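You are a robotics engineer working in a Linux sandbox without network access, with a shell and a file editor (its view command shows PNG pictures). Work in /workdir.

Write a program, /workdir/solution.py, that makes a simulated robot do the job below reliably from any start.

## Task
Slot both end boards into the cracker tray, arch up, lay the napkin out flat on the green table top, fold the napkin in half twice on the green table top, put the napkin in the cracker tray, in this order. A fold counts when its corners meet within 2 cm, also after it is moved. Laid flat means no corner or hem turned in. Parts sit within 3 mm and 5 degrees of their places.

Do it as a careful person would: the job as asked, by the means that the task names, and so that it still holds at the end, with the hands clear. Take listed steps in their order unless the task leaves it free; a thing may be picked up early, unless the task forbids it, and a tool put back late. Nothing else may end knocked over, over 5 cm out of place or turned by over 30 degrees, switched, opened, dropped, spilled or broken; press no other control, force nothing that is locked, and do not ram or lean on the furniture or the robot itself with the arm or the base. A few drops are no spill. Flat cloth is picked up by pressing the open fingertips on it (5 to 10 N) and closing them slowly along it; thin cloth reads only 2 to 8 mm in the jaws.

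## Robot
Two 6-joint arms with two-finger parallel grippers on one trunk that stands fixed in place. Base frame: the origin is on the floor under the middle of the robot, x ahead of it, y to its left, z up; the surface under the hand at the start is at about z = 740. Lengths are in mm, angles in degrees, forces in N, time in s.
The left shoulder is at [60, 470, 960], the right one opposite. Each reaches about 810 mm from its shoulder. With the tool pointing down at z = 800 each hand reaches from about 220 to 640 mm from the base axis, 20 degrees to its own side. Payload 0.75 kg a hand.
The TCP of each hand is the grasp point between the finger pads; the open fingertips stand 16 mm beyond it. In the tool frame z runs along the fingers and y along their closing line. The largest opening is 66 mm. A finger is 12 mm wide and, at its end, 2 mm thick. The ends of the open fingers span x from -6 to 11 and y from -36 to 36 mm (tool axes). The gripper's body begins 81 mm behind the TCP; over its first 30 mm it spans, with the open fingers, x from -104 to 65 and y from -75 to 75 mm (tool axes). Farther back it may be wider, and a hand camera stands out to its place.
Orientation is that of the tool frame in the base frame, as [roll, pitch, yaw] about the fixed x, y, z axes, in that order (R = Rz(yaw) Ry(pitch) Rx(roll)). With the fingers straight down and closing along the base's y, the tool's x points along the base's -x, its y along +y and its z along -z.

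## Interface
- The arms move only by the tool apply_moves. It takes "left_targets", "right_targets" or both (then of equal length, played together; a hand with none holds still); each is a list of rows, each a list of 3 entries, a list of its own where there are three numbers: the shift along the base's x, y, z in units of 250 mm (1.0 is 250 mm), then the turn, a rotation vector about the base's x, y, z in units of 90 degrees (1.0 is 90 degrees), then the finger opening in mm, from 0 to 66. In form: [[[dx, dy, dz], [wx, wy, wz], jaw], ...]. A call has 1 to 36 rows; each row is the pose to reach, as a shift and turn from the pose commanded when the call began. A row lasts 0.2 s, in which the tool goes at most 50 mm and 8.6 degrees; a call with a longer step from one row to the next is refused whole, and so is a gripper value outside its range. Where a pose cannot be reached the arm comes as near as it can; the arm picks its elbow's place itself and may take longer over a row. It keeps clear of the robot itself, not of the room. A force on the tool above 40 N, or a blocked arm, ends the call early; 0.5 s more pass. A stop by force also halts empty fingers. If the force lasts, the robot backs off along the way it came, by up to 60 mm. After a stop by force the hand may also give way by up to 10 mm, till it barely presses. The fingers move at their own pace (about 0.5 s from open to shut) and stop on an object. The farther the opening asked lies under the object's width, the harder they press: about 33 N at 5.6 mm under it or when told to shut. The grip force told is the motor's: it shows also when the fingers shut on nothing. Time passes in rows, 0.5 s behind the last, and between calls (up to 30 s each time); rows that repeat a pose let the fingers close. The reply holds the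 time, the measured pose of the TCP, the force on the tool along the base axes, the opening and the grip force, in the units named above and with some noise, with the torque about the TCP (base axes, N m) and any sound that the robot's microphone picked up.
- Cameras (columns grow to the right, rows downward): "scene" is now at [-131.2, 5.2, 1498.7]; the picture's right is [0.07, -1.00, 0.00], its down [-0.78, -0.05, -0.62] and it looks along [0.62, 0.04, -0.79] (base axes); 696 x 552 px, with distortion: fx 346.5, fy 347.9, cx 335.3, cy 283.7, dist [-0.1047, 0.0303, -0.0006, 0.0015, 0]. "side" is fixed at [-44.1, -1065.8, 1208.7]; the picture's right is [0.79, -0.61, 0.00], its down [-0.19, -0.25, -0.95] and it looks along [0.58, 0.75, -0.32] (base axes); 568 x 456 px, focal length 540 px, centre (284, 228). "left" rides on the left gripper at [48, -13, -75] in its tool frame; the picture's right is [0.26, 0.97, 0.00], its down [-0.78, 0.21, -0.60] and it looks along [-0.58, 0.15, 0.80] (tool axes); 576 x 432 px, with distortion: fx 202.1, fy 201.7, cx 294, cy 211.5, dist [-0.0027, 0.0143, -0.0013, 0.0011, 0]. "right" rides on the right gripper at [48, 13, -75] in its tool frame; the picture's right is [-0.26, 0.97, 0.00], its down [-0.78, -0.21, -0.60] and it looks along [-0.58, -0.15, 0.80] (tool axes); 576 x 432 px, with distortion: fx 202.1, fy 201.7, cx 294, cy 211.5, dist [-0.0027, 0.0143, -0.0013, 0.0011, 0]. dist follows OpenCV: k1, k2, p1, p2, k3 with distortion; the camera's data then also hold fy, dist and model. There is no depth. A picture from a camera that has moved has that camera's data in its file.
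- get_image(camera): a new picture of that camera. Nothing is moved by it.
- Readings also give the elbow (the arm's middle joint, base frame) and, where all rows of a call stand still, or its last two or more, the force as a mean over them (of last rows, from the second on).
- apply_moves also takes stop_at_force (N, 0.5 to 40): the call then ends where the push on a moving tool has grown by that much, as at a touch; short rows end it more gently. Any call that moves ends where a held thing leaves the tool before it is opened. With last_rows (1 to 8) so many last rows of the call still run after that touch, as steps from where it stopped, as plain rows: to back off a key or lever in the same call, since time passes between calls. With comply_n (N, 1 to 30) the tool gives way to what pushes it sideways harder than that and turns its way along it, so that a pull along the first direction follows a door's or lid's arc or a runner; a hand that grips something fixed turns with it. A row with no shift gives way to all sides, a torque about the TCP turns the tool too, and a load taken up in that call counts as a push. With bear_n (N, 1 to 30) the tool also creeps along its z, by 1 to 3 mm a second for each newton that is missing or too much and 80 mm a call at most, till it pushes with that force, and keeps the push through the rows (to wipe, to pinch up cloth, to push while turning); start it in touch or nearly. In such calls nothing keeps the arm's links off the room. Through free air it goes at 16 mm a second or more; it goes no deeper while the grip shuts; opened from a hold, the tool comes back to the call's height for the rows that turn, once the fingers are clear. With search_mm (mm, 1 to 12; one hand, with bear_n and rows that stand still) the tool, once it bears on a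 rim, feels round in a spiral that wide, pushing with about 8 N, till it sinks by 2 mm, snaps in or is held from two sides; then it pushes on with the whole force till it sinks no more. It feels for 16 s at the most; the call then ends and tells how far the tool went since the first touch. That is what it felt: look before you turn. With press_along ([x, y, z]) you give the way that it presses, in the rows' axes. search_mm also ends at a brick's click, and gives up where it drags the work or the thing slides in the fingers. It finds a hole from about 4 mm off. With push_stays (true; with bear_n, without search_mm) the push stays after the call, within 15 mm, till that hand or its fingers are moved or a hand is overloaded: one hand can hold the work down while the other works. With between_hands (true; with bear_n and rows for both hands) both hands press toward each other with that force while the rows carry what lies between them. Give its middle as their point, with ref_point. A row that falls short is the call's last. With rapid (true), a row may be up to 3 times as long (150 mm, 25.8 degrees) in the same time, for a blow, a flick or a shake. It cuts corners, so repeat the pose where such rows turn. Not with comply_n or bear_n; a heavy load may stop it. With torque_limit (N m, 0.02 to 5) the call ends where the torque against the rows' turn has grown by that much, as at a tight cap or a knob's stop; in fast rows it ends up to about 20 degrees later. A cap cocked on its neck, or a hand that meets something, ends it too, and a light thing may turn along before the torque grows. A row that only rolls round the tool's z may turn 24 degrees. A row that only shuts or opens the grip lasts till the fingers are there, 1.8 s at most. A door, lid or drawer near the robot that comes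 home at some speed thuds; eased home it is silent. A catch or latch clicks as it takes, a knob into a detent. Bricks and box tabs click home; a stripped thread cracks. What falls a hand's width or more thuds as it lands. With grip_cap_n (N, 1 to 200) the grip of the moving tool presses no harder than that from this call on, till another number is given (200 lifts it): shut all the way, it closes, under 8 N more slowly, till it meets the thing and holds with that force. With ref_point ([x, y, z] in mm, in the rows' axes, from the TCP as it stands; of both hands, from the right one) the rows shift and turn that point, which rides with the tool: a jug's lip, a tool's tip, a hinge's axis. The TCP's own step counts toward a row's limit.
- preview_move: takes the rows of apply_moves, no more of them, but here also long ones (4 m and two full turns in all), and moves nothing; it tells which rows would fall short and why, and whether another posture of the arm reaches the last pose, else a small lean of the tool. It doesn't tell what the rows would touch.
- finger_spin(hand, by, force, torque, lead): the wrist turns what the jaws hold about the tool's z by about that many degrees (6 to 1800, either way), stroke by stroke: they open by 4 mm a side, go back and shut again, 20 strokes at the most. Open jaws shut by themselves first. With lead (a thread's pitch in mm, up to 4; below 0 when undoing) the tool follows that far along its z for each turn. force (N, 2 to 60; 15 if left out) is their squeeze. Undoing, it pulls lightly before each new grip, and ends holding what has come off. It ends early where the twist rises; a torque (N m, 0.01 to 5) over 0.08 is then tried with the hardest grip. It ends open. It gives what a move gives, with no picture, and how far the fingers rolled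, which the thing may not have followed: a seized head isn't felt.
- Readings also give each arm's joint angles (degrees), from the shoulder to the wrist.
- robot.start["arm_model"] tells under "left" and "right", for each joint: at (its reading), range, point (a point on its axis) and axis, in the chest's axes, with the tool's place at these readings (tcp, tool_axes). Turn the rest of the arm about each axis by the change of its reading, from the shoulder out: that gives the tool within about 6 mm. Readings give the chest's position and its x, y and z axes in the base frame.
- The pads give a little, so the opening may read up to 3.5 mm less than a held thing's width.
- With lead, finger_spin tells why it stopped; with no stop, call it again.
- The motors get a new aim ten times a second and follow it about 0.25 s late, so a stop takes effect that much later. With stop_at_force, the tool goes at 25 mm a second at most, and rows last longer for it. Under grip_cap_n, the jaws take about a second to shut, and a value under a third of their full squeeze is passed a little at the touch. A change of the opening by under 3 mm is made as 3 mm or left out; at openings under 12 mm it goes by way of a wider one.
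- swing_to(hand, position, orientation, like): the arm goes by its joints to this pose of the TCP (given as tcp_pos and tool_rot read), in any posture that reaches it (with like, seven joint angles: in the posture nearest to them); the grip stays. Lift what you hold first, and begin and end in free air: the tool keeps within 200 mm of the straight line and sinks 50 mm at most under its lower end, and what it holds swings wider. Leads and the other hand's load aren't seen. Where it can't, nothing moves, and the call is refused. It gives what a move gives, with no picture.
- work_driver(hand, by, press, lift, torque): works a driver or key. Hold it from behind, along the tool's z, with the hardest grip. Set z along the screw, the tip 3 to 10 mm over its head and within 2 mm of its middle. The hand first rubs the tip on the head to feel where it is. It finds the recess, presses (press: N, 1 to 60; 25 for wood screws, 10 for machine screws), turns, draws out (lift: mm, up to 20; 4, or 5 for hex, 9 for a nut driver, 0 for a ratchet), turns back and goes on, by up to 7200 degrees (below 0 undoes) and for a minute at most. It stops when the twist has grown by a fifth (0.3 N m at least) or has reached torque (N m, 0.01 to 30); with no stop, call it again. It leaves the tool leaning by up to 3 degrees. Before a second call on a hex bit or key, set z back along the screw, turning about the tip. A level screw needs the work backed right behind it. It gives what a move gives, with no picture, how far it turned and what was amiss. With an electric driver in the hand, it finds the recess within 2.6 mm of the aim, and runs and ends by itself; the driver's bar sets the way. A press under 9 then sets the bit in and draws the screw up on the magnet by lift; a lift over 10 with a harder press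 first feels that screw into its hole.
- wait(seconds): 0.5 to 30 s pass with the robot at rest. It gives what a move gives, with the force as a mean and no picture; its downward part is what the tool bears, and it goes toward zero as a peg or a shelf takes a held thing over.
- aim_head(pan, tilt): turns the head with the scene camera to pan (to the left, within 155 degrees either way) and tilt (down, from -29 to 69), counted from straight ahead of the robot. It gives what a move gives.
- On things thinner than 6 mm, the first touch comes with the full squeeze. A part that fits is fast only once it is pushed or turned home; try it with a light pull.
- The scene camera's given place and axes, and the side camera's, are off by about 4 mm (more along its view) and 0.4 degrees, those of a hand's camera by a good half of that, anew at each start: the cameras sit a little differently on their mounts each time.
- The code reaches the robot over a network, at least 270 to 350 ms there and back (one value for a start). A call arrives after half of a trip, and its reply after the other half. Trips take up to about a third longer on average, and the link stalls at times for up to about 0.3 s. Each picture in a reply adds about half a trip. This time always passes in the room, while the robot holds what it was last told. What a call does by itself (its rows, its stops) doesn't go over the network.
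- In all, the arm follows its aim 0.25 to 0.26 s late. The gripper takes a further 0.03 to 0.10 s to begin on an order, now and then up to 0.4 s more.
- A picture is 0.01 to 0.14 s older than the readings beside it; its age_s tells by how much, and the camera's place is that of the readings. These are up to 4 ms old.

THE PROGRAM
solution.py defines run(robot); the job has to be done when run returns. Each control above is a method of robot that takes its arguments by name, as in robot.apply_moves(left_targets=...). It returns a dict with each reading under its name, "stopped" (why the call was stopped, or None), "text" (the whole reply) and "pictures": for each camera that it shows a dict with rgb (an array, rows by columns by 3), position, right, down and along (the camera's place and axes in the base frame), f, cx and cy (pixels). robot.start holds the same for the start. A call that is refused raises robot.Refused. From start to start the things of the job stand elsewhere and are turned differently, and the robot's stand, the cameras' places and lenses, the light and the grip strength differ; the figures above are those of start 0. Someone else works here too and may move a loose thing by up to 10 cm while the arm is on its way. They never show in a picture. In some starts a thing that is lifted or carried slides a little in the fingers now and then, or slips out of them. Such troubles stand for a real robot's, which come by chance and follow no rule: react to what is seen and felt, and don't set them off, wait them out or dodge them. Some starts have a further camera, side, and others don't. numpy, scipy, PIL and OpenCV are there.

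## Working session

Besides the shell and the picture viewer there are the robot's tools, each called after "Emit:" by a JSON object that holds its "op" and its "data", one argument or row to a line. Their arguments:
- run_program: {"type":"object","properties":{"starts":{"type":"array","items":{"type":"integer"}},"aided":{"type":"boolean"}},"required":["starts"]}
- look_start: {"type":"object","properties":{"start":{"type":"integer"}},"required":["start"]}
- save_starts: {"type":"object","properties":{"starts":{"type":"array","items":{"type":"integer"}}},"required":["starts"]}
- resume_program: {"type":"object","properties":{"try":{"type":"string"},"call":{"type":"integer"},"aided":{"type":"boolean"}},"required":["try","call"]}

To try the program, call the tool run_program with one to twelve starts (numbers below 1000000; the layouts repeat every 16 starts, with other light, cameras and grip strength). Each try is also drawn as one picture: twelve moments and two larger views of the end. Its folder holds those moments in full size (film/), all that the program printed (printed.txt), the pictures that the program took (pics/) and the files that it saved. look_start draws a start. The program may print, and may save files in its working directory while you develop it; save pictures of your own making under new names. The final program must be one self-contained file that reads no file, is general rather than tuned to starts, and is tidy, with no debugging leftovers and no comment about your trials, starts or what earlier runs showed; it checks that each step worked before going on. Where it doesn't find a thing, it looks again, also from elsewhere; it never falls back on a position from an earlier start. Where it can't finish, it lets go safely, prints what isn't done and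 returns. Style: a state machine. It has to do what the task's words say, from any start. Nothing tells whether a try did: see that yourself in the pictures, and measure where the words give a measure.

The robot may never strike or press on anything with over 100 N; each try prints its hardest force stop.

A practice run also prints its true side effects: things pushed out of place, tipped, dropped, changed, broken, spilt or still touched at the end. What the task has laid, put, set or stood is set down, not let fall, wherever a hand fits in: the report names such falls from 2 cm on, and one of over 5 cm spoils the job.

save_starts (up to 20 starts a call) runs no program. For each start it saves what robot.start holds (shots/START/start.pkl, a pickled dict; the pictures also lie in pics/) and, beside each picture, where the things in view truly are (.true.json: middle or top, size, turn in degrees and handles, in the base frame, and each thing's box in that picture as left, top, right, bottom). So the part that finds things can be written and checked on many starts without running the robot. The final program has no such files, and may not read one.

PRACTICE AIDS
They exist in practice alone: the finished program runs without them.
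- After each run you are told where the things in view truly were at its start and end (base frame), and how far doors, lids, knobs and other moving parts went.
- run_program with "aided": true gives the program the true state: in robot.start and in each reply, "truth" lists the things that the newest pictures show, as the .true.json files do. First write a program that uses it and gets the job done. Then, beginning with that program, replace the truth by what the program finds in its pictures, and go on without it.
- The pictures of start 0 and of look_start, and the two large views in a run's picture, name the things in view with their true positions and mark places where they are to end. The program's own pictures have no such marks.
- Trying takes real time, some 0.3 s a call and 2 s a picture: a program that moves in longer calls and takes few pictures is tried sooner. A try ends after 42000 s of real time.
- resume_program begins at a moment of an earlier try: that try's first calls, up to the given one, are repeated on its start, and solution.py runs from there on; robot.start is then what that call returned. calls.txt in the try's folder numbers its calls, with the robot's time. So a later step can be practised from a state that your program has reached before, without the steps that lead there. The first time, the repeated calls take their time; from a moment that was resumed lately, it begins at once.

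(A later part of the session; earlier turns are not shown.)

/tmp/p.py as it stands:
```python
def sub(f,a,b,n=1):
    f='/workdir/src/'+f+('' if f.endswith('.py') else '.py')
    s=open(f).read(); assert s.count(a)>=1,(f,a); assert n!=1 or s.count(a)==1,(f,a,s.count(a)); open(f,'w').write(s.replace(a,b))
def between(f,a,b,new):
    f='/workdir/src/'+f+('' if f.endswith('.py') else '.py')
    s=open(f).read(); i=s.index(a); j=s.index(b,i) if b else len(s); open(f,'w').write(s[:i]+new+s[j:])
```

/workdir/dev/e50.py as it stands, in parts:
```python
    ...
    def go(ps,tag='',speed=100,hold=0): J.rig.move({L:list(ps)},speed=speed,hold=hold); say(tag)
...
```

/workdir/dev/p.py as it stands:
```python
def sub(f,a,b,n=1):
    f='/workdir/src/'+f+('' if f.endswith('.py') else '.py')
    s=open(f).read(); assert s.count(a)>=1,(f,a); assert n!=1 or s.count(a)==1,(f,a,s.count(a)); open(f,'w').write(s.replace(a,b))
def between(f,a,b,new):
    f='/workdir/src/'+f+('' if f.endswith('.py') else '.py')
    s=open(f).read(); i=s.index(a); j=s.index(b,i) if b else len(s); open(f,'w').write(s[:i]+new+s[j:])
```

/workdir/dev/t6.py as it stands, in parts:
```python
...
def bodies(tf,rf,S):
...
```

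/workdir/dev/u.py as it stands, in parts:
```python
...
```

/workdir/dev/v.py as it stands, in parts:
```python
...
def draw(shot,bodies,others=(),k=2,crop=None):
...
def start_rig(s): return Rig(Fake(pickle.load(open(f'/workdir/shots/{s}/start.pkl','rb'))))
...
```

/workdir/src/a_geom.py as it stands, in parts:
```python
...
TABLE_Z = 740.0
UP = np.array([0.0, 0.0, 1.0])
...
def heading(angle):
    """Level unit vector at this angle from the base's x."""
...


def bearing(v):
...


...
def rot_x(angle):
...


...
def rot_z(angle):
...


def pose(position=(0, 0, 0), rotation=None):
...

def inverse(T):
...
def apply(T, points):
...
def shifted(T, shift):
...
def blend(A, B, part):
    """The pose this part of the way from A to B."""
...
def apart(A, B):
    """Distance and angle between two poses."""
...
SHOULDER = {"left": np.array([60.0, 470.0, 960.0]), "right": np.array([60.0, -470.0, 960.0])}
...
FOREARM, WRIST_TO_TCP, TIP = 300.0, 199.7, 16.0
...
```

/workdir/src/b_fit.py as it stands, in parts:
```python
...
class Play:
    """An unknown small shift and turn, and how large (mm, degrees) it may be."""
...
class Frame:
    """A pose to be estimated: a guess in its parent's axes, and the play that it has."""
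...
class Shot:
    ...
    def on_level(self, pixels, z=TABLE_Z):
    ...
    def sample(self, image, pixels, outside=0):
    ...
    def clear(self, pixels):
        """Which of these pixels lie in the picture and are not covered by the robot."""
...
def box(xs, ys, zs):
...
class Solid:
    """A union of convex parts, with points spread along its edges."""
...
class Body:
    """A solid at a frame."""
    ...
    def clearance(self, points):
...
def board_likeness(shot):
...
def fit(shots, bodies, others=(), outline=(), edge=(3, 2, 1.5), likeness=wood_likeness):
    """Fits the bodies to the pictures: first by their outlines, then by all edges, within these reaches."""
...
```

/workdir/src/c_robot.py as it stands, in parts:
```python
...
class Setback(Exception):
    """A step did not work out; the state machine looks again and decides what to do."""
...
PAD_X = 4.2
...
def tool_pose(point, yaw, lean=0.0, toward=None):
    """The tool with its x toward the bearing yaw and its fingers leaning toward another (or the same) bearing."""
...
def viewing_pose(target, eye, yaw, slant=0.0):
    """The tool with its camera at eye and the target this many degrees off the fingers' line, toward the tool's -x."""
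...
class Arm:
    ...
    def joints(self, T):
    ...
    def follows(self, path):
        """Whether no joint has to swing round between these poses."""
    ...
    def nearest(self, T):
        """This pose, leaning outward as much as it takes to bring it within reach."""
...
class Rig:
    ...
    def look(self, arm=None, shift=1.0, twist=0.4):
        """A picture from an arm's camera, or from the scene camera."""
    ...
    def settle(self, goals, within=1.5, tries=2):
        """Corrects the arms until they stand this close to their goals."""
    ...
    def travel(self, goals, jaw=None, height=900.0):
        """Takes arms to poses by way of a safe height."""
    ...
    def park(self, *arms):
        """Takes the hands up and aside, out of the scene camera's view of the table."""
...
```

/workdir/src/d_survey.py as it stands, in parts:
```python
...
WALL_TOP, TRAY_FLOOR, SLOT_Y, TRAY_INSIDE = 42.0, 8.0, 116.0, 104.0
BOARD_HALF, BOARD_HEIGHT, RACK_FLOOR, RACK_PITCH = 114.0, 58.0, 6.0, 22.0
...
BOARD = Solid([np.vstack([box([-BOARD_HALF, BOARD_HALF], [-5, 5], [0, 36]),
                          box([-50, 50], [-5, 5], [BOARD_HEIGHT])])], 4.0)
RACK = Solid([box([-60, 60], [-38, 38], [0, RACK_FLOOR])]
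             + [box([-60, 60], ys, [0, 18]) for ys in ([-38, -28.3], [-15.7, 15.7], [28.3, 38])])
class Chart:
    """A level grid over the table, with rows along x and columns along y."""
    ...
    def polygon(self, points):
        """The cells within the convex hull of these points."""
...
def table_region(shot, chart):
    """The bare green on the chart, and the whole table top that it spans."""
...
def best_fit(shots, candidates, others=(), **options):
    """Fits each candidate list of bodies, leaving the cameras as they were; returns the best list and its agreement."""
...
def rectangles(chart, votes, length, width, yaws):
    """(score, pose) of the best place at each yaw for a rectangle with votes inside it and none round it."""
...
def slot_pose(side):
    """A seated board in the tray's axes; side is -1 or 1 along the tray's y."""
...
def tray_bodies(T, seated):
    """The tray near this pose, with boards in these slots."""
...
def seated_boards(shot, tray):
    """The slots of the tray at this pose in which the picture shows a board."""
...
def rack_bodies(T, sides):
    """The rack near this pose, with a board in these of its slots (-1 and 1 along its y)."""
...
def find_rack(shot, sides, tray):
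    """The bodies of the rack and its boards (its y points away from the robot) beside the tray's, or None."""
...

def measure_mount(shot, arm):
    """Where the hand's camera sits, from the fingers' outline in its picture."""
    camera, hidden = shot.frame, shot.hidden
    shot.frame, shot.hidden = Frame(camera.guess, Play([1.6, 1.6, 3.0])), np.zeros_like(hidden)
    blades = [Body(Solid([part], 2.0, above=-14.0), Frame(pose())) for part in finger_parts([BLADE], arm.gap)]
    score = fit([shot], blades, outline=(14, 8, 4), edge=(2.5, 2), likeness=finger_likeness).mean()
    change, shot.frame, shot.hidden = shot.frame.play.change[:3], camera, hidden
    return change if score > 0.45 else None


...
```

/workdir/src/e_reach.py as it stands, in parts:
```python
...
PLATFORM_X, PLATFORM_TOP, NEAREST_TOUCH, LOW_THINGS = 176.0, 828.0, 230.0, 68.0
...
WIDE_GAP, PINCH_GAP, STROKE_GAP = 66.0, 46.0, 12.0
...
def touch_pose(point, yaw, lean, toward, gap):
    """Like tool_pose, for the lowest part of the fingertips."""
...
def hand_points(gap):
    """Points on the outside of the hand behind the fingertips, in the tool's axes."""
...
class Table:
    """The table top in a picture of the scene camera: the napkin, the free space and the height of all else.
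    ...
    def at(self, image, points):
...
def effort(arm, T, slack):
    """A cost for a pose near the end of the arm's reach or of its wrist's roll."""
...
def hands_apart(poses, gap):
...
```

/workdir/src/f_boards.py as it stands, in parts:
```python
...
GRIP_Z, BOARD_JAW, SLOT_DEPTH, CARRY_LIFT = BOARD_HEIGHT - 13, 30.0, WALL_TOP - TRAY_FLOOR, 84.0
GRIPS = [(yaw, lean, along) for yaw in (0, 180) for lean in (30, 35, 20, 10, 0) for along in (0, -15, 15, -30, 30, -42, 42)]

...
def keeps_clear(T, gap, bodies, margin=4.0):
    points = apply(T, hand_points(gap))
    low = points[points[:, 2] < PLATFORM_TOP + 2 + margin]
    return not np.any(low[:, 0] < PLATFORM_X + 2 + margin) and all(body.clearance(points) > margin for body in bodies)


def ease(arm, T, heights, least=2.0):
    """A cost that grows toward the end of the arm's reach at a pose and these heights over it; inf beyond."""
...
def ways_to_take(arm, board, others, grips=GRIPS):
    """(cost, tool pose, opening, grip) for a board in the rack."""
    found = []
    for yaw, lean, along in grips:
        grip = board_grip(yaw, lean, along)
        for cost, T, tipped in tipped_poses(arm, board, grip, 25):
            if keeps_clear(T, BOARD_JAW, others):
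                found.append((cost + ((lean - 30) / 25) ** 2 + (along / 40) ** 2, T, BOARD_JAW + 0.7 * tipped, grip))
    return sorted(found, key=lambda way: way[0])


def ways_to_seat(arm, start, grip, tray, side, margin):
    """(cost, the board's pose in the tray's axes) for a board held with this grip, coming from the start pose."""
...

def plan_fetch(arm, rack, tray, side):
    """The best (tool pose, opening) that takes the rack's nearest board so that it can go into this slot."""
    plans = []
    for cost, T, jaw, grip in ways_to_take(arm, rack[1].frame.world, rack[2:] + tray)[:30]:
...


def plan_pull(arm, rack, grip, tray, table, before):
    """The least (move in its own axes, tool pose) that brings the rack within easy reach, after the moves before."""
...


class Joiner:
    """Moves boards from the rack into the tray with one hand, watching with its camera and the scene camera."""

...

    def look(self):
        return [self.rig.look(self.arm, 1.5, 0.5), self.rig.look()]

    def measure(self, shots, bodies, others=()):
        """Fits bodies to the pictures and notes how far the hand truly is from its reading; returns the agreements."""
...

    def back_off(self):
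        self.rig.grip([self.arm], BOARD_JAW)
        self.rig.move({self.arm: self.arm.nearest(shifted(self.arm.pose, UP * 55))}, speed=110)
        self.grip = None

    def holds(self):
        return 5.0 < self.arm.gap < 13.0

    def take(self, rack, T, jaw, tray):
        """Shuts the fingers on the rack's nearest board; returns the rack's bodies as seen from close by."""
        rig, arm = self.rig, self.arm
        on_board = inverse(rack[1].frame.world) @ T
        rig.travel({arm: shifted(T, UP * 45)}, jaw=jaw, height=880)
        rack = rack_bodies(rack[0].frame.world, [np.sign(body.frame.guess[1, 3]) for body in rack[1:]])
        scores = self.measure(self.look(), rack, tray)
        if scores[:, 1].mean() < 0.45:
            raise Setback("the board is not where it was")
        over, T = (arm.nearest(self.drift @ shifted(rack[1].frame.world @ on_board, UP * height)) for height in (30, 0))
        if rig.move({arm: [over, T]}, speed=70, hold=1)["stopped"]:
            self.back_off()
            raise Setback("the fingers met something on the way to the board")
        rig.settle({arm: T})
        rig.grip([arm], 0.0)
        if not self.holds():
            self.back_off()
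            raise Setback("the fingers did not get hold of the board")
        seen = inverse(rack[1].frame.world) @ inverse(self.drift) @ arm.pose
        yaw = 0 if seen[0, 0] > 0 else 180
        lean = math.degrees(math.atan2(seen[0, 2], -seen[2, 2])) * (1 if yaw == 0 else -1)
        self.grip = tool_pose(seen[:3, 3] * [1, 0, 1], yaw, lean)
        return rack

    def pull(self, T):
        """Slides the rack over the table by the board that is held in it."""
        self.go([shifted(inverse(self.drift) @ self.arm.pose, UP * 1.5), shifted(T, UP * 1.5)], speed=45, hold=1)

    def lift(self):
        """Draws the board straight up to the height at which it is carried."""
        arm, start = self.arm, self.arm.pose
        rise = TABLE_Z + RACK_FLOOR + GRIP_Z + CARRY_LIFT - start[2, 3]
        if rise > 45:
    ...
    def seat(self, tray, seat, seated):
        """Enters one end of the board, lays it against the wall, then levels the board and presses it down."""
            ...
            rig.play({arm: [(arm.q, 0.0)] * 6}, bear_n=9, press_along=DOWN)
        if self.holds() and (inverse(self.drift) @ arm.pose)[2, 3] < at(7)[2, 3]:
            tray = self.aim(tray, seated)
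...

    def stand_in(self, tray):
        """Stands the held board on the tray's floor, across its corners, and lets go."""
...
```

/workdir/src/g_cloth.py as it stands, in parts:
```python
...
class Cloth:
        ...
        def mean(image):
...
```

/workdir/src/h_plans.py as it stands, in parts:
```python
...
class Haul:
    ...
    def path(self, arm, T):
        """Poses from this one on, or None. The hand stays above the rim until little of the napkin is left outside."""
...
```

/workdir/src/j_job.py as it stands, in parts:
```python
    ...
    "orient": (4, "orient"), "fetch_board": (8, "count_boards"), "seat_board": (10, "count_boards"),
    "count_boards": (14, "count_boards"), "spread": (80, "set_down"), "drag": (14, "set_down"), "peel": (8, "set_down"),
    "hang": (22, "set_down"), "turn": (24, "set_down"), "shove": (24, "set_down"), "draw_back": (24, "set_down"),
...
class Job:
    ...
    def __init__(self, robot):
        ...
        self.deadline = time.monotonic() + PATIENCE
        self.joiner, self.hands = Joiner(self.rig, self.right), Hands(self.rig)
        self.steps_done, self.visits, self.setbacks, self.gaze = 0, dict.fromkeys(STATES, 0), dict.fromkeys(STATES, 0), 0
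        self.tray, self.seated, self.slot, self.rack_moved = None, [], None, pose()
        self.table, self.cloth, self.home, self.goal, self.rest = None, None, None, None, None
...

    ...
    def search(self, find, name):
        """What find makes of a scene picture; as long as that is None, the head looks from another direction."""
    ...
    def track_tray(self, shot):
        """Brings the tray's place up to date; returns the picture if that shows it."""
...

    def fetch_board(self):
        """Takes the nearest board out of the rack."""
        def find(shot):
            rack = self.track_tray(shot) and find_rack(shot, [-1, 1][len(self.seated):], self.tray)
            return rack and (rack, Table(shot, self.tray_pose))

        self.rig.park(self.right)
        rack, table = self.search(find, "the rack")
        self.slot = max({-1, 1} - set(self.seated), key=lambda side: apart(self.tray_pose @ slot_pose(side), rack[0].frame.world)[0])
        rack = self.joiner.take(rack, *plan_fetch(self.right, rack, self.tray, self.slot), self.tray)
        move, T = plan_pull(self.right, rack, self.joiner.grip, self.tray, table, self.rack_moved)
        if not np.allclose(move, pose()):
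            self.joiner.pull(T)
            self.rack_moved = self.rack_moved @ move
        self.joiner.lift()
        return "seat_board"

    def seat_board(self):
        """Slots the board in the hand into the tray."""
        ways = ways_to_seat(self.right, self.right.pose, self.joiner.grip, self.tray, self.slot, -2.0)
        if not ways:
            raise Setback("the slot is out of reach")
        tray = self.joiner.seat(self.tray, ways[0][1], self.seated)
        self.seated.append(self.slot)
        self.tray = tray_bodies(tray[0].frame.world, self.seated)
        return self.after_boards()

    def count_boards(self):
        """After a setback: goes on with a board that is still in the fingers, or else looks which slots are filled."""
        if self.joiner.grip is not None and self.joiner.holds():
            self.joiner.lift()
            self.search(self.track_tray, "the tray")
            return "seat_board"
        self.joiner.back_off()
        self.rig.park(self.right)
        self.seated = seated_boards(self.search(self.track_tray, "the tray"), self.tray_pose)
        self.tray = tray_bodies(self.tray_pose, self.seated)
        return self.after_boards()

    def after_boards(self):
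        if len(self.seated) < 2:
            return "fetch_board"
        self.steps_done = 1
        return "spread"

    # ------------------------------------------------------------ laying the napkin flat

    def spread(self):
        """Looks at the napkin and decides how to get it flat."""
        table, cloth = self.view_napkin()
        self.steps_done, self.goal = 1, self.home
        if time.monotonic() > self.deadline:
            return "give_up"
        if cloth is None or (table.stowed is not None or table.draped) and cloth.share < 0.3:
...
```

```bash
cd /workdir; cp -r src src_ctx23; python3 - <<'E'
import sys; sys.path.insert(0,'dev')
from p import *
# ---- survey
sub('d_survey','''def measure_mount(shot, arm):''','''def loose_board(T, doubt=1.0):
    """A board near this pose, free to shift and turn about its middle."""
    return Body(BOARD, Frame(inverse(BOARD_MIDDLE), parent=Frame(T @ BOARD_MIDDLE, Play(12 * doubt, doubt * np.array([15, 5, 5])))))


def spot_board(shot, known):
    """Poses, lying and standing, of the board that a scene picture shows besides those among the known bodies; or None."""
    chart, level = Chart(cell=4.0), TABLE_Z + 20
    pixels = chart.pixels(shot, level)
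    seen = shot.clear(pixels)
    for body in known:
        if body.solid is BOARD:
            seen &= ~chart.polygon(shot.on_level(shot.pixels(apply(body.frame.world, BOARD.parts[0])), level))
    votes = np.where(seen, table_region(shot, chart)[1] * shot.sample(board_likeness(shot), pixels) - 0.35, 0)
    score, T = rectangles(chart, votes, 215, 48, range(0, 180, 5))[0]
    middle = shot.pixels([[T[0, 3], T[1, 3], level]])
    return None if score < 300 else [
        pose(shot.on_level(middle, TABLE_Z + height)[0], T[:3, :3] @ rot_x(tilt)) @ inverse(BOARD_MIDDLE)
        for height in (8, 32) for tilt in (0, -60, 60, -90, 90, -115, 115)]


def measure_mount(shot, arm):''')
sub('d_survey','''RACK = Solid(''','''BOARD_MIDDLE = pose(UP * BOARD_HEIGHT / 2)
RACK = Solid(''')
# ---- boards
sub('f_boards','''    return not np.any(low[:, 0] < PLATFORM_X + 2 + margin) and all(body.clearance(points) > margin for body in bodies)
''','''    return (points[:, 2].min() > TABLE_Z + margin and not np.any(low[:, 0] < PLATFORM_X + 2 + margin)
            and all(body.clearance(points) > margin for body in bodies))


def by_faces(arm):
    return arm.jaw == 0 and 5 < arm.gap < 13


def by_edges(arm):
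    return arm.jaw == 0 and BOARD_HEIGHT - 9 < arm.gap < BOARD_HEIGHT + 4
''')
sub('f_boards','for a board in the rack."""','for a board that stands upright."""')
between('f_boards','def plan_fetch(','def plan_pull(','''def plan_fetch(arm, board, others, tray, side, suits=lambda T: True):
    """The best (tool in the board's axes, opening) that takes an upright board so that it can go into this slot."""
    plans = []
    for cost, T, jaw, grip in [way for way in ways_to_take(arm, board, others + tray) if suits(way[1])][:30]:
        plans += [(cost + way[0], inverse(board) @ T, jaw) for way in ways_to_seat(arm, T, grip, tray, side, 4.0)[:1]]
    if not plans:
        raise Setback("the board is out of reach")
    return min(plans, key=lambda plan: plan[0])[1:]


''')
between('f_boards','class Joiner:','    def look(self):','''def face_of(board):
    """Axes in the middle of a lying board's upper face, with x along the board and z out of the face."""
    return board @ BOARD_MIDDLE @ pose(rotation=rot_x(-90 * np.sign(board[2, 1]))) @ pose(UP * 5)


def plan_picking(arm, board, bodies, margin):
    """The best tool pose, or None, with the open fingers beside both long edges of a lying board."""
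    found, face = [], face_of(board)
    for yaw, lean, along in itertools.product((0, 180), range(-40, 41, 10), (0, -20, 20, -38, 38)):
        T = face @ touch_pose(np.array([along, 0, -8.5]), yaw, lean, yaw, WIDE_GAP)
        cost, tips = ease(arm, T, (0, 45)), apply(T, box([-1, 10], [-35, 35], [TIP - 6]))
        if cost < np.inf and keeps_clear(T, WIDE_GAP, bodies, margin) and all(body.clearance(tips) > margin for body in bodies):
            found.append((cost + (lean / 25) ** 2 + (along / 40) ** 2 + effort(arm, T, 11), T))
    return min(found, key=lambda way: way[0])[1] if found else None


def plan_slide(arm, board, bodies, table):
    """The shortest stroke of the fingertips that slides a lying board to where it can be picked up."""
    face, points = face_of(board), apply(board, BOARD.points[::3]) + UP * 2
    outward = bearing(face[:3, 3] - SHOULDER[arm.name])
    shifts = [face[:3, :2] @ step * [1, 1, 0] for step in itertools.product(range(-180, 181, 30), (0, -20, 20, -45, 45, -70, 70))]
    for shift in sorted(shifts, key=np.linalg.norm):
        swept = np.vstack([points + part * shift for part in np.linspace(0, 1, 6)])
        if (min(body.clearance(swept) for body in bodies) < -3 or table.at(table.height, swept).max() > TABLE_Z + LOW_THINGS + 15
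                or swept[:, 0].min() < table.near or plan_picking(arm, shifted(board, shift), bodies, 5) is None):
            continue
        for lean, off in itertools.product(range(0, 55, 9), (0, -45, 45, -90, 90)):
            stroke = [touch_pose(face[:3, 3] + part * shift, outward + 180 + off, lean, outward, STROKE_GAP) for part in (0, 1.15)]
            if all(ease(arm, T, (0, 45)) < 1 and keeps_clear(T, STROKE_GAP, bodies) for T in stroke):
                return stroke
    raise Setback("the fallen board is out of reach")


def righting(board):
    """Poses in which a board in the air turns upright about its length."""
    upright = pose(PASSING_PLACE, rot_z(90 * np.sign(board[1, 0])))
    return [blend(board @ BOARD_MIDDLE, upright, part) @ inverse(BOARD_MIDDLE) for part in np.linspace(0, 1, 5)]


def plan_passing(arm, grip, other):
    """(the board's pose, the other hand's grip) to pass a board that is held by its edges, so that it can be turned upright."""
    found = []
    for end, yaw, pitch, roll, aside, about in itertools.product((1, -1), (0, -20, 20), (0, 18, 36), (90, 65, 115), (0, -50), (0, 180)):
        attitude = rot_x(pitch) @ rot_z(90 * end + yaw) @ rot_x(-roll * np.sign(grip[1, 2]))
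        board = pose(np.add(PASSING_PLACE, [0, aside, 0]), attitude) @ inverse(BOARD_MIDDLE)
        hold = tool_pose([end * (BOARD_HALF - 24), 0, 22], about, 45, 90 + 90 * end) @ pose([-PAD_X, 0, 0])
        way = [board @ hold @ pose(-UP * 100)] + [T @ hold for T in righting(board)]
        cost = ease(arm, board @ grip, (0, 55)) + max(ease(other, T, [0], 6) for T in way)
        if cost < np.inf and other.follows(way) and hands_apart([board @ grip, board @ hold], WIDE_GAP):
            cost += np.abs(other.joints(way[1]) - other.joints(way[-1])).sum() / 150 + effort(other, way[1], 11)
            found.append((cost + abs(arm.joints(board @ grip)[5] - arm.q[5]) / 150 + abs(roll - 90) / 50, board, hold))
    if not found:
        raise Setback("the board cannot be passed to the other hand")
    return min(found, key=lambda option: option[0])[1:]


class Joiner:
    """Moves boards into the tray with one hand, watching with its camera and the scene camera.

    The other hand helps to turn a fallen board upright. Their grips are kept as the tool's pose in the board's axes.
    """

    def __init__(self, rig, arm, helper):
        self.rig, self.arm, self.helper = rig, arm, helper
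        self.drift, self.grip, self.helping = np.eye(4), None, None

''')
between('f_boards','    def back_off(self):','    def pull(self, T):','''    def back_off(self):
        self.rig.grip([self.arm], WIDE_GAP if self.arm.gap > 45 else BOARD_JAW)
        self.rig.move({self.arm: self.arm.nearest(shifted(self.arm.pose, UP * 55))}, speed=110)
        self.grip = None

    def holds(self):
        return self.grip is not None and (by_faces(self.arm) or by_edges(self.arm))

    def close_on(self, bodies, others, grip, jaw, back, held):
        """Looks at the first of these bodies, a board, from just behind a grip, and shuts the fingers on it."""
        rig, arm, board = self.rig, self.arm, bodies[0].frame
        rig.travel({arm: arm.nearest(shifted(board.world @ grip, back * 45))}, jaw=jaw, height=880)
        if self.measure(self.look(), bodies, others)[:, 0].mean() < 0.45:
            raise Setback("the board is not where it was")
        for heights in ((30, 13), (0,)):
            way = [arm.nearest(self.drift @ shifted(board.world @ grip, back * height)) for height in heights]
            if rig.move({arm: way}, speed=70, hold=1)["stopped"]:
                raise Setback("the fingers met something on the way to the board")
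            rig.settle({arm: way[-1]})
        rig.grip([arm], 0.0)
        if not held(arm):
            raise Setback("the fingers did not get hold of the board")
        self.grip = inverse(board.world) @ inverse(self.drift) @ arm.pose

    def take(self, bodies, others, grip, jaw):
        """Takes the first of these bodies, an upright board, by its faces."""
        self.close_on(bodies, others, grip, jaw, UP, by_faces)
        yaw = 0 if self.grip[0, 0] > 0 else 180
        lean = math.degrees(math.atan2(self.grip[0, 2], -self.grip[2, 2])) * (1 if yaw == 0 else -1)
        self.grip = tool_pose(self.grip[:3, 3] * [1, 0, 1], yaw, lean)

    def locate(self, guesses, bodies, others):
        """Looks from two sides at a board that is near one of these poses, and at the bodies beside it; returns its pose."""
        rig, arm = self.rig, self.arm
        middle, shots = apply(guesses[0], BOARD_MIDDLE[:3, 3]), [rig.look()]
        for side in (-35, 35):
            back = bearing(SHOULDER[arm.name] - middle) + side
            rig.travel({arm: arm.nearest(viewing_pose(middle, middle + 170 * heading(back) + UP * 190, back, 42))}, jaw=WIDE_GAP)
            shots.append(rig.look(arm, 1.5, 0.5))
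        (board,), _ = best_fit(shots, [[loose_board(T)] for T in guesses], outline=(30, 15, 8, 4), likeness=board_likeness)
        if fit(shots, [board] + bodies, others)[:, 0].mean() < 0.45:
            raise Setback("the board is not to be made out")
        return board.frame.world

    def pass_on(self):
        """Gives the board that is held by its edges to the other hand, which takes one end by its faces."""
        rig, arm, helper = self.rig, self.arm, self.helper
        board, hold = plan_passing(arm, self.grip, helper)
        rig.travel({arm: board @ self.grip})
        T = arm.pose @ inverse(self.grip) @ hold
        rig.travel({helper: T @ pose(-UP * 100)}, jaw=WIDE_GAP)
        rig.move({helper: T}, speed=60, hold=1)
        rig.grip([helper], 0.0)
        self.helping = hold
        if not by_faces(helper):
            self.withdraw_helper()
            raise Setback("the other hand did not get hold of the board")

    def turn_upright(self):
        """Leaves the board to the other hand, which turns it upright; returns its pose."""
        self.back_off()
        self.rig.park(self.arm)
        self.rig.move({self.helper: [T @ self.helping for T in righting(self.helper.pose @ inverse(self.helping))]}, speed=100)
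        if not by_faces(self.helper):
            raise Setback("the board slipped from the fingers")
        return self.helper.pose @ inverse(self.helping)

    def withdraw_helper(self):
        self.rig.grip([self.helper], PINCH_GAP)
        self.helping = None
        self.rig.move({self.helper: self.helper.nearest(self.helper.pose @ pose(-UP * 90))}, speed=110)
        self.rig.park(self.helper)

''')
between('f_boards','    def stand_in(self, tray):',None,'''    def put_down(self, tray):
        """Lowers the held board until it touches, over the tray's floor if the hand has it upright, and lets go."""
        if self.helping is None and by_faces(self.arm):
            poses = [tray[0].frame.world @ pose(UP * TRAY_FLOOR, rot_z(yaw)) @ self.grip for yaw in (45, 135, 225, 315)]
            self.rig.travel({self.arm: shifted(max(poses, key=self.arm.slack), UP * 30)}, height=TABLE_Z + GRIP_Z + CARRY_LIFT + 20)
        if self.helping is not None:
            self.turn_upright()
        arm = self.arm if self.helping is None else self.helper
        self.rig.move({arm: arm.nearest(shifted(arm.pose, UP * (TABLE_Z + 18 - arm.pose[2, 3])))}, speed=25, stop_at_force=10)
        self.back_off() if self.helping is None else self.withdraw_helper()
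''')
sub('f_boards','''GRIPS = [''','''PASSING_PLACE = (400.0, -20.0, 915.0)
GRIPS = [''')
sub('f_boards','''        if self.holds() and (inverse(self.drift)''','''        if by_faces(arm) and (inverse(self.drift)''')
# ---- job
between('j_job','    def fetch_board(self):','    def seat_board(self):','''    def fetch_board(self):
        """Takes the nearest board out of the rack."""
        def find(shot):
            rack = self.track_tray(shot) and find_rack(shot, self.racked, self.tray)
            return rack and (rack, Table(shot, self.tray_pose))

        self.rig.park(self.right)
        (rack, nearest, *rest), table = self.search(find, "the rack")
        self.rack = rack.frame.world
        plan = plan_fetch(self.right, nearest.frame.world, rest, self.tray, self.slot)
        rack, nearest, *rest = bodies = rack_bodies(self.rack, self.racked)
        self.joiner.take([nearest, rack] + rest, self.tray, *plan)
        move, T = plan_pull(self.right, bodies, self.joiner.grip, self.tray, table, self.rack_moved)
        self.rack, self.racked, self.rack_moved = rack.frame.world @ move, self.racked[1:], self.rack_moved @ move
        if not np.allclose(move, pose()):
            self.joiner.pull(T)
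        self.joiner.lift()
        return "seat_board"

    @property
    def slot(self):
        """The free slot farthest from the rack."""
        rack = self.tray_pose if self.rack is None else self.rack
        return max({-1, 1} - set(self.seated), key=lambda side: apart(self.tray_pose @ slot_pose(side), rack)[0])

    def find_board(self):
        """Looks for a board that is neither in the rack nor in a slot, and picks it up or slides it to where it can."""
        def find(shot):
            guesses = self.track_tray(shot) and spot_board(shot, self.tray + rack)
            return guesses and (guesses, Table(shot, self.tray_pose))

        arm, joiner = self.right, self.joiner
        rack = [] if self.rack is None else rack_bodies(self.rack, self.racked)
        self.rig.park(*self.arms)
        guesses, table = self.search(find, "the fallen board")
        board = joiner.locate(guesses, rack, self.tray)
        if board[2, 2] > 0.9:
            joiner.take([loose_board(board, 0.2)], rack + self.tray, *plan_fetch(arm, board, rack[1:], self.tray, self.slot))
            joiner.lift()
            return "seat_board"
        T = plan_picking(arm, board, rack + self.tray, 1.0)
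        if T is None:
            self.hands.draw({arm: plan_slide(arm, board, rack + self.tray, table)})
            return "find_board"
        joiner.close_on([loose_board(board, 0.2)], rack + self.tray, inverse(board) @ T, WIDE_GAP, face_of(board)[:3, 2], by_edges)
        joiner.lift()
        return "pass_board"

    def pass_board(self):
        """Passes the fallen board to the left hand."""
        self.joiner.pass_on()
        return "take_back"

    def take_back(self):
        """Has the left hand turn the board upright, and takes it from there by its arch."""
        held = self.joiner.turn_upright()
        board = self.joiner.locate([shifted(held, (0, 0, height)) for height in (0, -15, 15)], [], [])
        self.joiner.take([loose_board(board, 0.2)], [], *plan_fetch(
            self.right, board, [], self.tray, self.slot, lambda T: hands_apart([T, self.left.pose], BOARD_JAW)))
        self.joiner.withdraw_helper()
        self.search(self.track_tray, "the tray")
        return "seat_board"

''')
between('j_job','    def seat_board(self):','    # ------------------------------------------------------------ laying','''    def seat_board(self):
        """Slots the board in the hand into the tray."""
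        slot = self.slot
        ways = ways_to_seat(self.right, self.right.pose, self.joiner.grip, self.tray, slot, -2.0)
        if not ways:
            raise Setback("the slot is out of reach")
        tray = self.joiner.seat(self.tray, ways[0][1], self.seated)
        self.seated.append(slot)
        self.tray = tray_bodies(tray[0].frame.world, self.seated)
        return self.after_boards()

    def count_boards(self):
        """After a setback: goes on with a board that is still in the fingers, or else looks which slots are filled."""
        if self.joiner.helping is not None:
            if by_faces(self.left):
                return "take_back"
            self.joiner.withdraw_helper()
        if self.joiner.holds():
            self.joiner.lift()
            self.search(self.track_tray, "the tray")
            return "seat_board" if by_faces(self.right) else "pass_board"
        self.joiner.back_off()
        self.rig.park(self.right)
        self.seated = seated_boards(self.search(self.track_tray, "the tray"), self.tray_pose)
        self.tray = tray_bodies(self.tray_pose, self.seated)
        if self.setbacks["fetch_board"] > 3:
            self.racked = []
        return self.after_boards()

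    def after_boards(self):
        if len(self.seated) < 2:
            return "find_board" if len(self.seated) + len(self.racked) < 2 else "fetch_board"
        self.steps_done = 1
        return "spread"

''')
sub('j_job','Joiner(self.rig, self.right), Hands','Joiner(self.rig, self.right, self.left), Hands')
sub('j_job','self.tray, self.seated, self.slot, self.rack_moved = None, [], None, pose()','self.tray, self.seated, self.rack, self.racked, self.rack_moved = None, [], None, [-1, 1], pose()')
sub('j_job','''    "count_boards": (14, "count_boards"), ''','''    "find_board": (12, "count_boards"), "pass_board": (5, "count_boards"), "take_back": (6, "count_boards"),
    "count_boards": (24, "count_boards"), ''')
sub('j_job','''        if self.joiner.grip is not None and self.joiner.holds():
            self.joiner.stand_in(self.tray)''','''        if self.joiner.holds() or self.joiner.helping is not None:
            self.joiner.put_down(self.tray)''')
E
cat > dev/t79.py <<'E'
from v import *
import time
def lean(T): return math.degrees(math.acos(min(-T[2,2],1)))
g=start_rig(15); L,Rt=g.left,g.right
tray=tray_bodies(pose([360,-174,740],rot_z(-94)),[])
for yaw,ln,along in [(0,0,0),(180,0,0),(0,30,38),(180,30,-38),(0,-30,38),(180,-40,20),(0,40,-38)]:
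  for tilt in (90,-90):
    board=pose([600,-260,745],rot_z(-110)@rot_x(tilt))@inverse(BOARD_MIDDLE)
    T=face_of(board)@touch_pose(np.array([along,0,-8.5]),yaw,ln,yaw,66)
    grip=inverse(board)@T; t0=time.time()
    try: B,hold=plan_passing(Rt,grip,L)
    except Setback as e: print(yaw,ln,along,tilt,e); continue
    U=righting(B)[-1]
    try:
        gr,jaw=plan_fetch(Rt,U,[],tray,1,lambda T:hands_apart([T,U@hold],30)); s='grip %s lean %.0f'%(gr[:3,3].round(),lean(U@gr))
    except Setback as e: s=str(e)
    low=min(apply(T@hold,hand_points(66))[:,2].min() for T in righting(B))
    print(yaw,ln,along,tilt,'%.1fs'%(time.time()-t0),'R',Rt.joints(B@grip).round(),'L',L.joints(B@hold).round(),L.joints(U@hold).round(),'low %.0f'%low,s)
E
cd dev; python3 t79.py
```

```text
0 0 0 90 0.2s R [43. 28. 85. 36. 47. 93.] L [-35.  31.  83. -62.  73.   0.] [-38.  24.  98. -56.  42.  91.] low 898 grip [-4.  0. 43.] lean 30
0 0 0 -90 0.2s R [ 36.  40.  69.  52.  74. 121.] L [-45.  20.  91. -14.  30. -67.] [-37.  24. 100. -58.  42. -87.] low 895 grip [-4.  0. 43.] lean 30
180 0 0 90 0.2s R [ 36.  40.  69.  52.  74. 121.] L [-45.  20.  91. -14.  30. -67.] [-37.  24. 100. -58.  42. -87.] low 895 grip [ 4.  0. 43.] lean 30
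180 0 0 -90 0.2s R [43. 28. 85. 36. 47. 93.] L [-35.  31.  83. -62.  73.   0.] [-38.  24.  98. -56.  42.  91.] low 898 grip [ 4.  0. 43.] lean 30
0 30 38 90 0.2s R [39. 32. 90. 80. 55. 55.] L [-35.  31.  83. -62.  73.   0.] [-38.  24.  98. -56.  42.  91.] low 898 grip [-4.  0. 43.] lean 30
0 30 38 -90 0.2s R [36. 37. 87. 89. 60. 93.] L [-45.  20.  91. -14.  30. -67.] [-37.  24. 100. -58.  42. -87.] low 895 grip [-4.  0. 43.] lean 30
180 30 -38 90 0.2s R [36. 37. 87. 89. 60. 93.] L [-45.  20.  91. -14.  30. -67.] [-37.  24. 100. -58.  42. -87.] low 895 grip [ 4.  0. 43.] lean 30
180 30 -38 -90 0.2s R [39. 32. 90. 80. 55. 55.] L [-35.  31.  83. -62.  73.   0.] [-38.  24.  98. -56.  42.  91.] low 898 grip [ 4.  0. 43.] lean 30
0 -30 38 90 0.2s R [  31.   34.  101.   93.   64. -100.] L [-45.  20.  91. -14.  30. -67.] [-37.  24. 100. -58.  42. -87.] low 895 grip [ 4.  0. 43.] lean 30
0 -30 38 -90 0.2s R [ 40.  33.  72.  31.  67. -80.] L [-30.  44.  94. -94.  86.  48.] [-38.  24.  98. -56.  42.  91.] low 838 grip [ 4. -0. 43.] lean 30
180 -40 20 90 0.2s R [ 42.  36.  71.  42.  63. -84.] L [-30.  44.  94. -94.  86.  48.] [-38.  24.  98. -56.  42.  91.] low 838 grip [-4.  0. 43.] lean 30
180 -40 20 -90 0.2s R [  35.   37.   96.  105.   63. -102.] L [-45.  20.  91. -14.  30. -67.] [-37.  24. 100. -58.  42. -87.] low 895 grip [-4.  0. 43.] lean 30
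0 40 -38 90 0.2s R [29. 40. 93. 89. 68. 37.] L [-35.  31.  83. -62.  73.   0.] [-38.  24.  98. -56.  42.  91.] low 898 grip [-4.  0. 43.] lean 30
0 40 -38 -90 0.2s R [ 31.  37. 107. 107.  68.  67.] L [-45.  20.  91. -14.  30. -67.] [-37.  24. 100. -58.  42. -87.] low 895 grip [-4.  0. 43.] lean 30
```

```bash
cd /workdir; ls; wc -l src/*; cat build.sh
```

```text
build.sh
dev
pics
runs
shots
solution.py
src
src_024
src_065
src_066
src_067
src_070
src_071
src_ctx12
src_ctx17
src_ctx18
src_ctx19a
src_ctx20a
src_ctx23
start0
v
   123 src/a_geom.py
   289 src/b_fit.py
   273 src/c_robot.py
   240 src/d_survey.py
   224 src/e_reach.py
   336 src/f_boards.py
   200 src/g_cloth.py
   441 src/h_plans.py
   229 src/i_hands.py
   496 src/j_job.py
  2851 total
#!/bin/bash
# build.sh            -> final program;  build.sh dev/x.py ... -> with harness and experiment
cd /workdir
if [ $# -eq 0 ]; then cat src/[a-z]_*.py > solution.py; else cat src/[a-z]_*.py dev/harness.py "$@" > solution.py; fi
python3 -m py_compile solution.py && rm -rf __pycache__; wc -l solution.py
  071 result (CLEAN, unaided; 90 min): OK 80(11) 84(10) 85(18.5) 88(17) 90(15) 91(16) 93(13); FAIL 83 (27, unseen), 86 (35, unseen), 89 (91: corner folded back unseen), 81 (layout 1 never flat), 95 (board slipped out, lies on table). = 7/12
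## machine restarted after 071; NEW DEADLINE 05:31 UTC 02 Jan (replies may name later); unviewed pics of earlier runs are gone
PLAN (17:30): (B) fold study batch: stepwise swing logs + right-hand pictures, re-swing while K2 is still held, forced nudges; (A) fallen-board recovery; (C) layout 1/7; 86 = tidy accepted seen 23 (slant .65 too small); 83 = top layers short along a hem (no outline evidence)
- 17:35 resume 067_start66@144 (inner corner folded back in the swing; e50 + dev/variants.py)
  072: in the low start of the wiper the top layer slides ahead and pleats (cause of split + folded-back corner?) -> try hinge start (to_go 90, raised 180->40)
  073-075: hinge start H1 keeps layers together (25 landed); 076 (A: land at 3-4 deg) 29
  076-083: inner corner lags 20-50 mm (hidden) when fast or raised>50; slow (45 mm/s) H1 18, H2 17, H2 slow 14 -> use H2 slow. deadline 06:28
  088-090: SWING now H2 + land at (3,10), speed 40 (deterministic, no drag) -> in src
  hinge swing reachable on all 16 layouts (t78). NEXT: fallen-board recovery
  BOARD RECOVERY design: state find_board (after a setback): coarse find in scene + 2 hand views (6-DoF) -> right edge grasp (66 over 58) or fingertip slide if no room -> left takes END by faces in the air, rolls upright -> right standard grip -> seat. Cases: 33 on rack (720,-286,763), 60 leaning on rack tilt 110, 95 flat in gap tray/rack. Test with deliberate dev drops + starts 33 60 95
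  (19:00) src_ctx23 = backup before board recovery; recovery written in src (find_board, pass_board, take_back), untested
```

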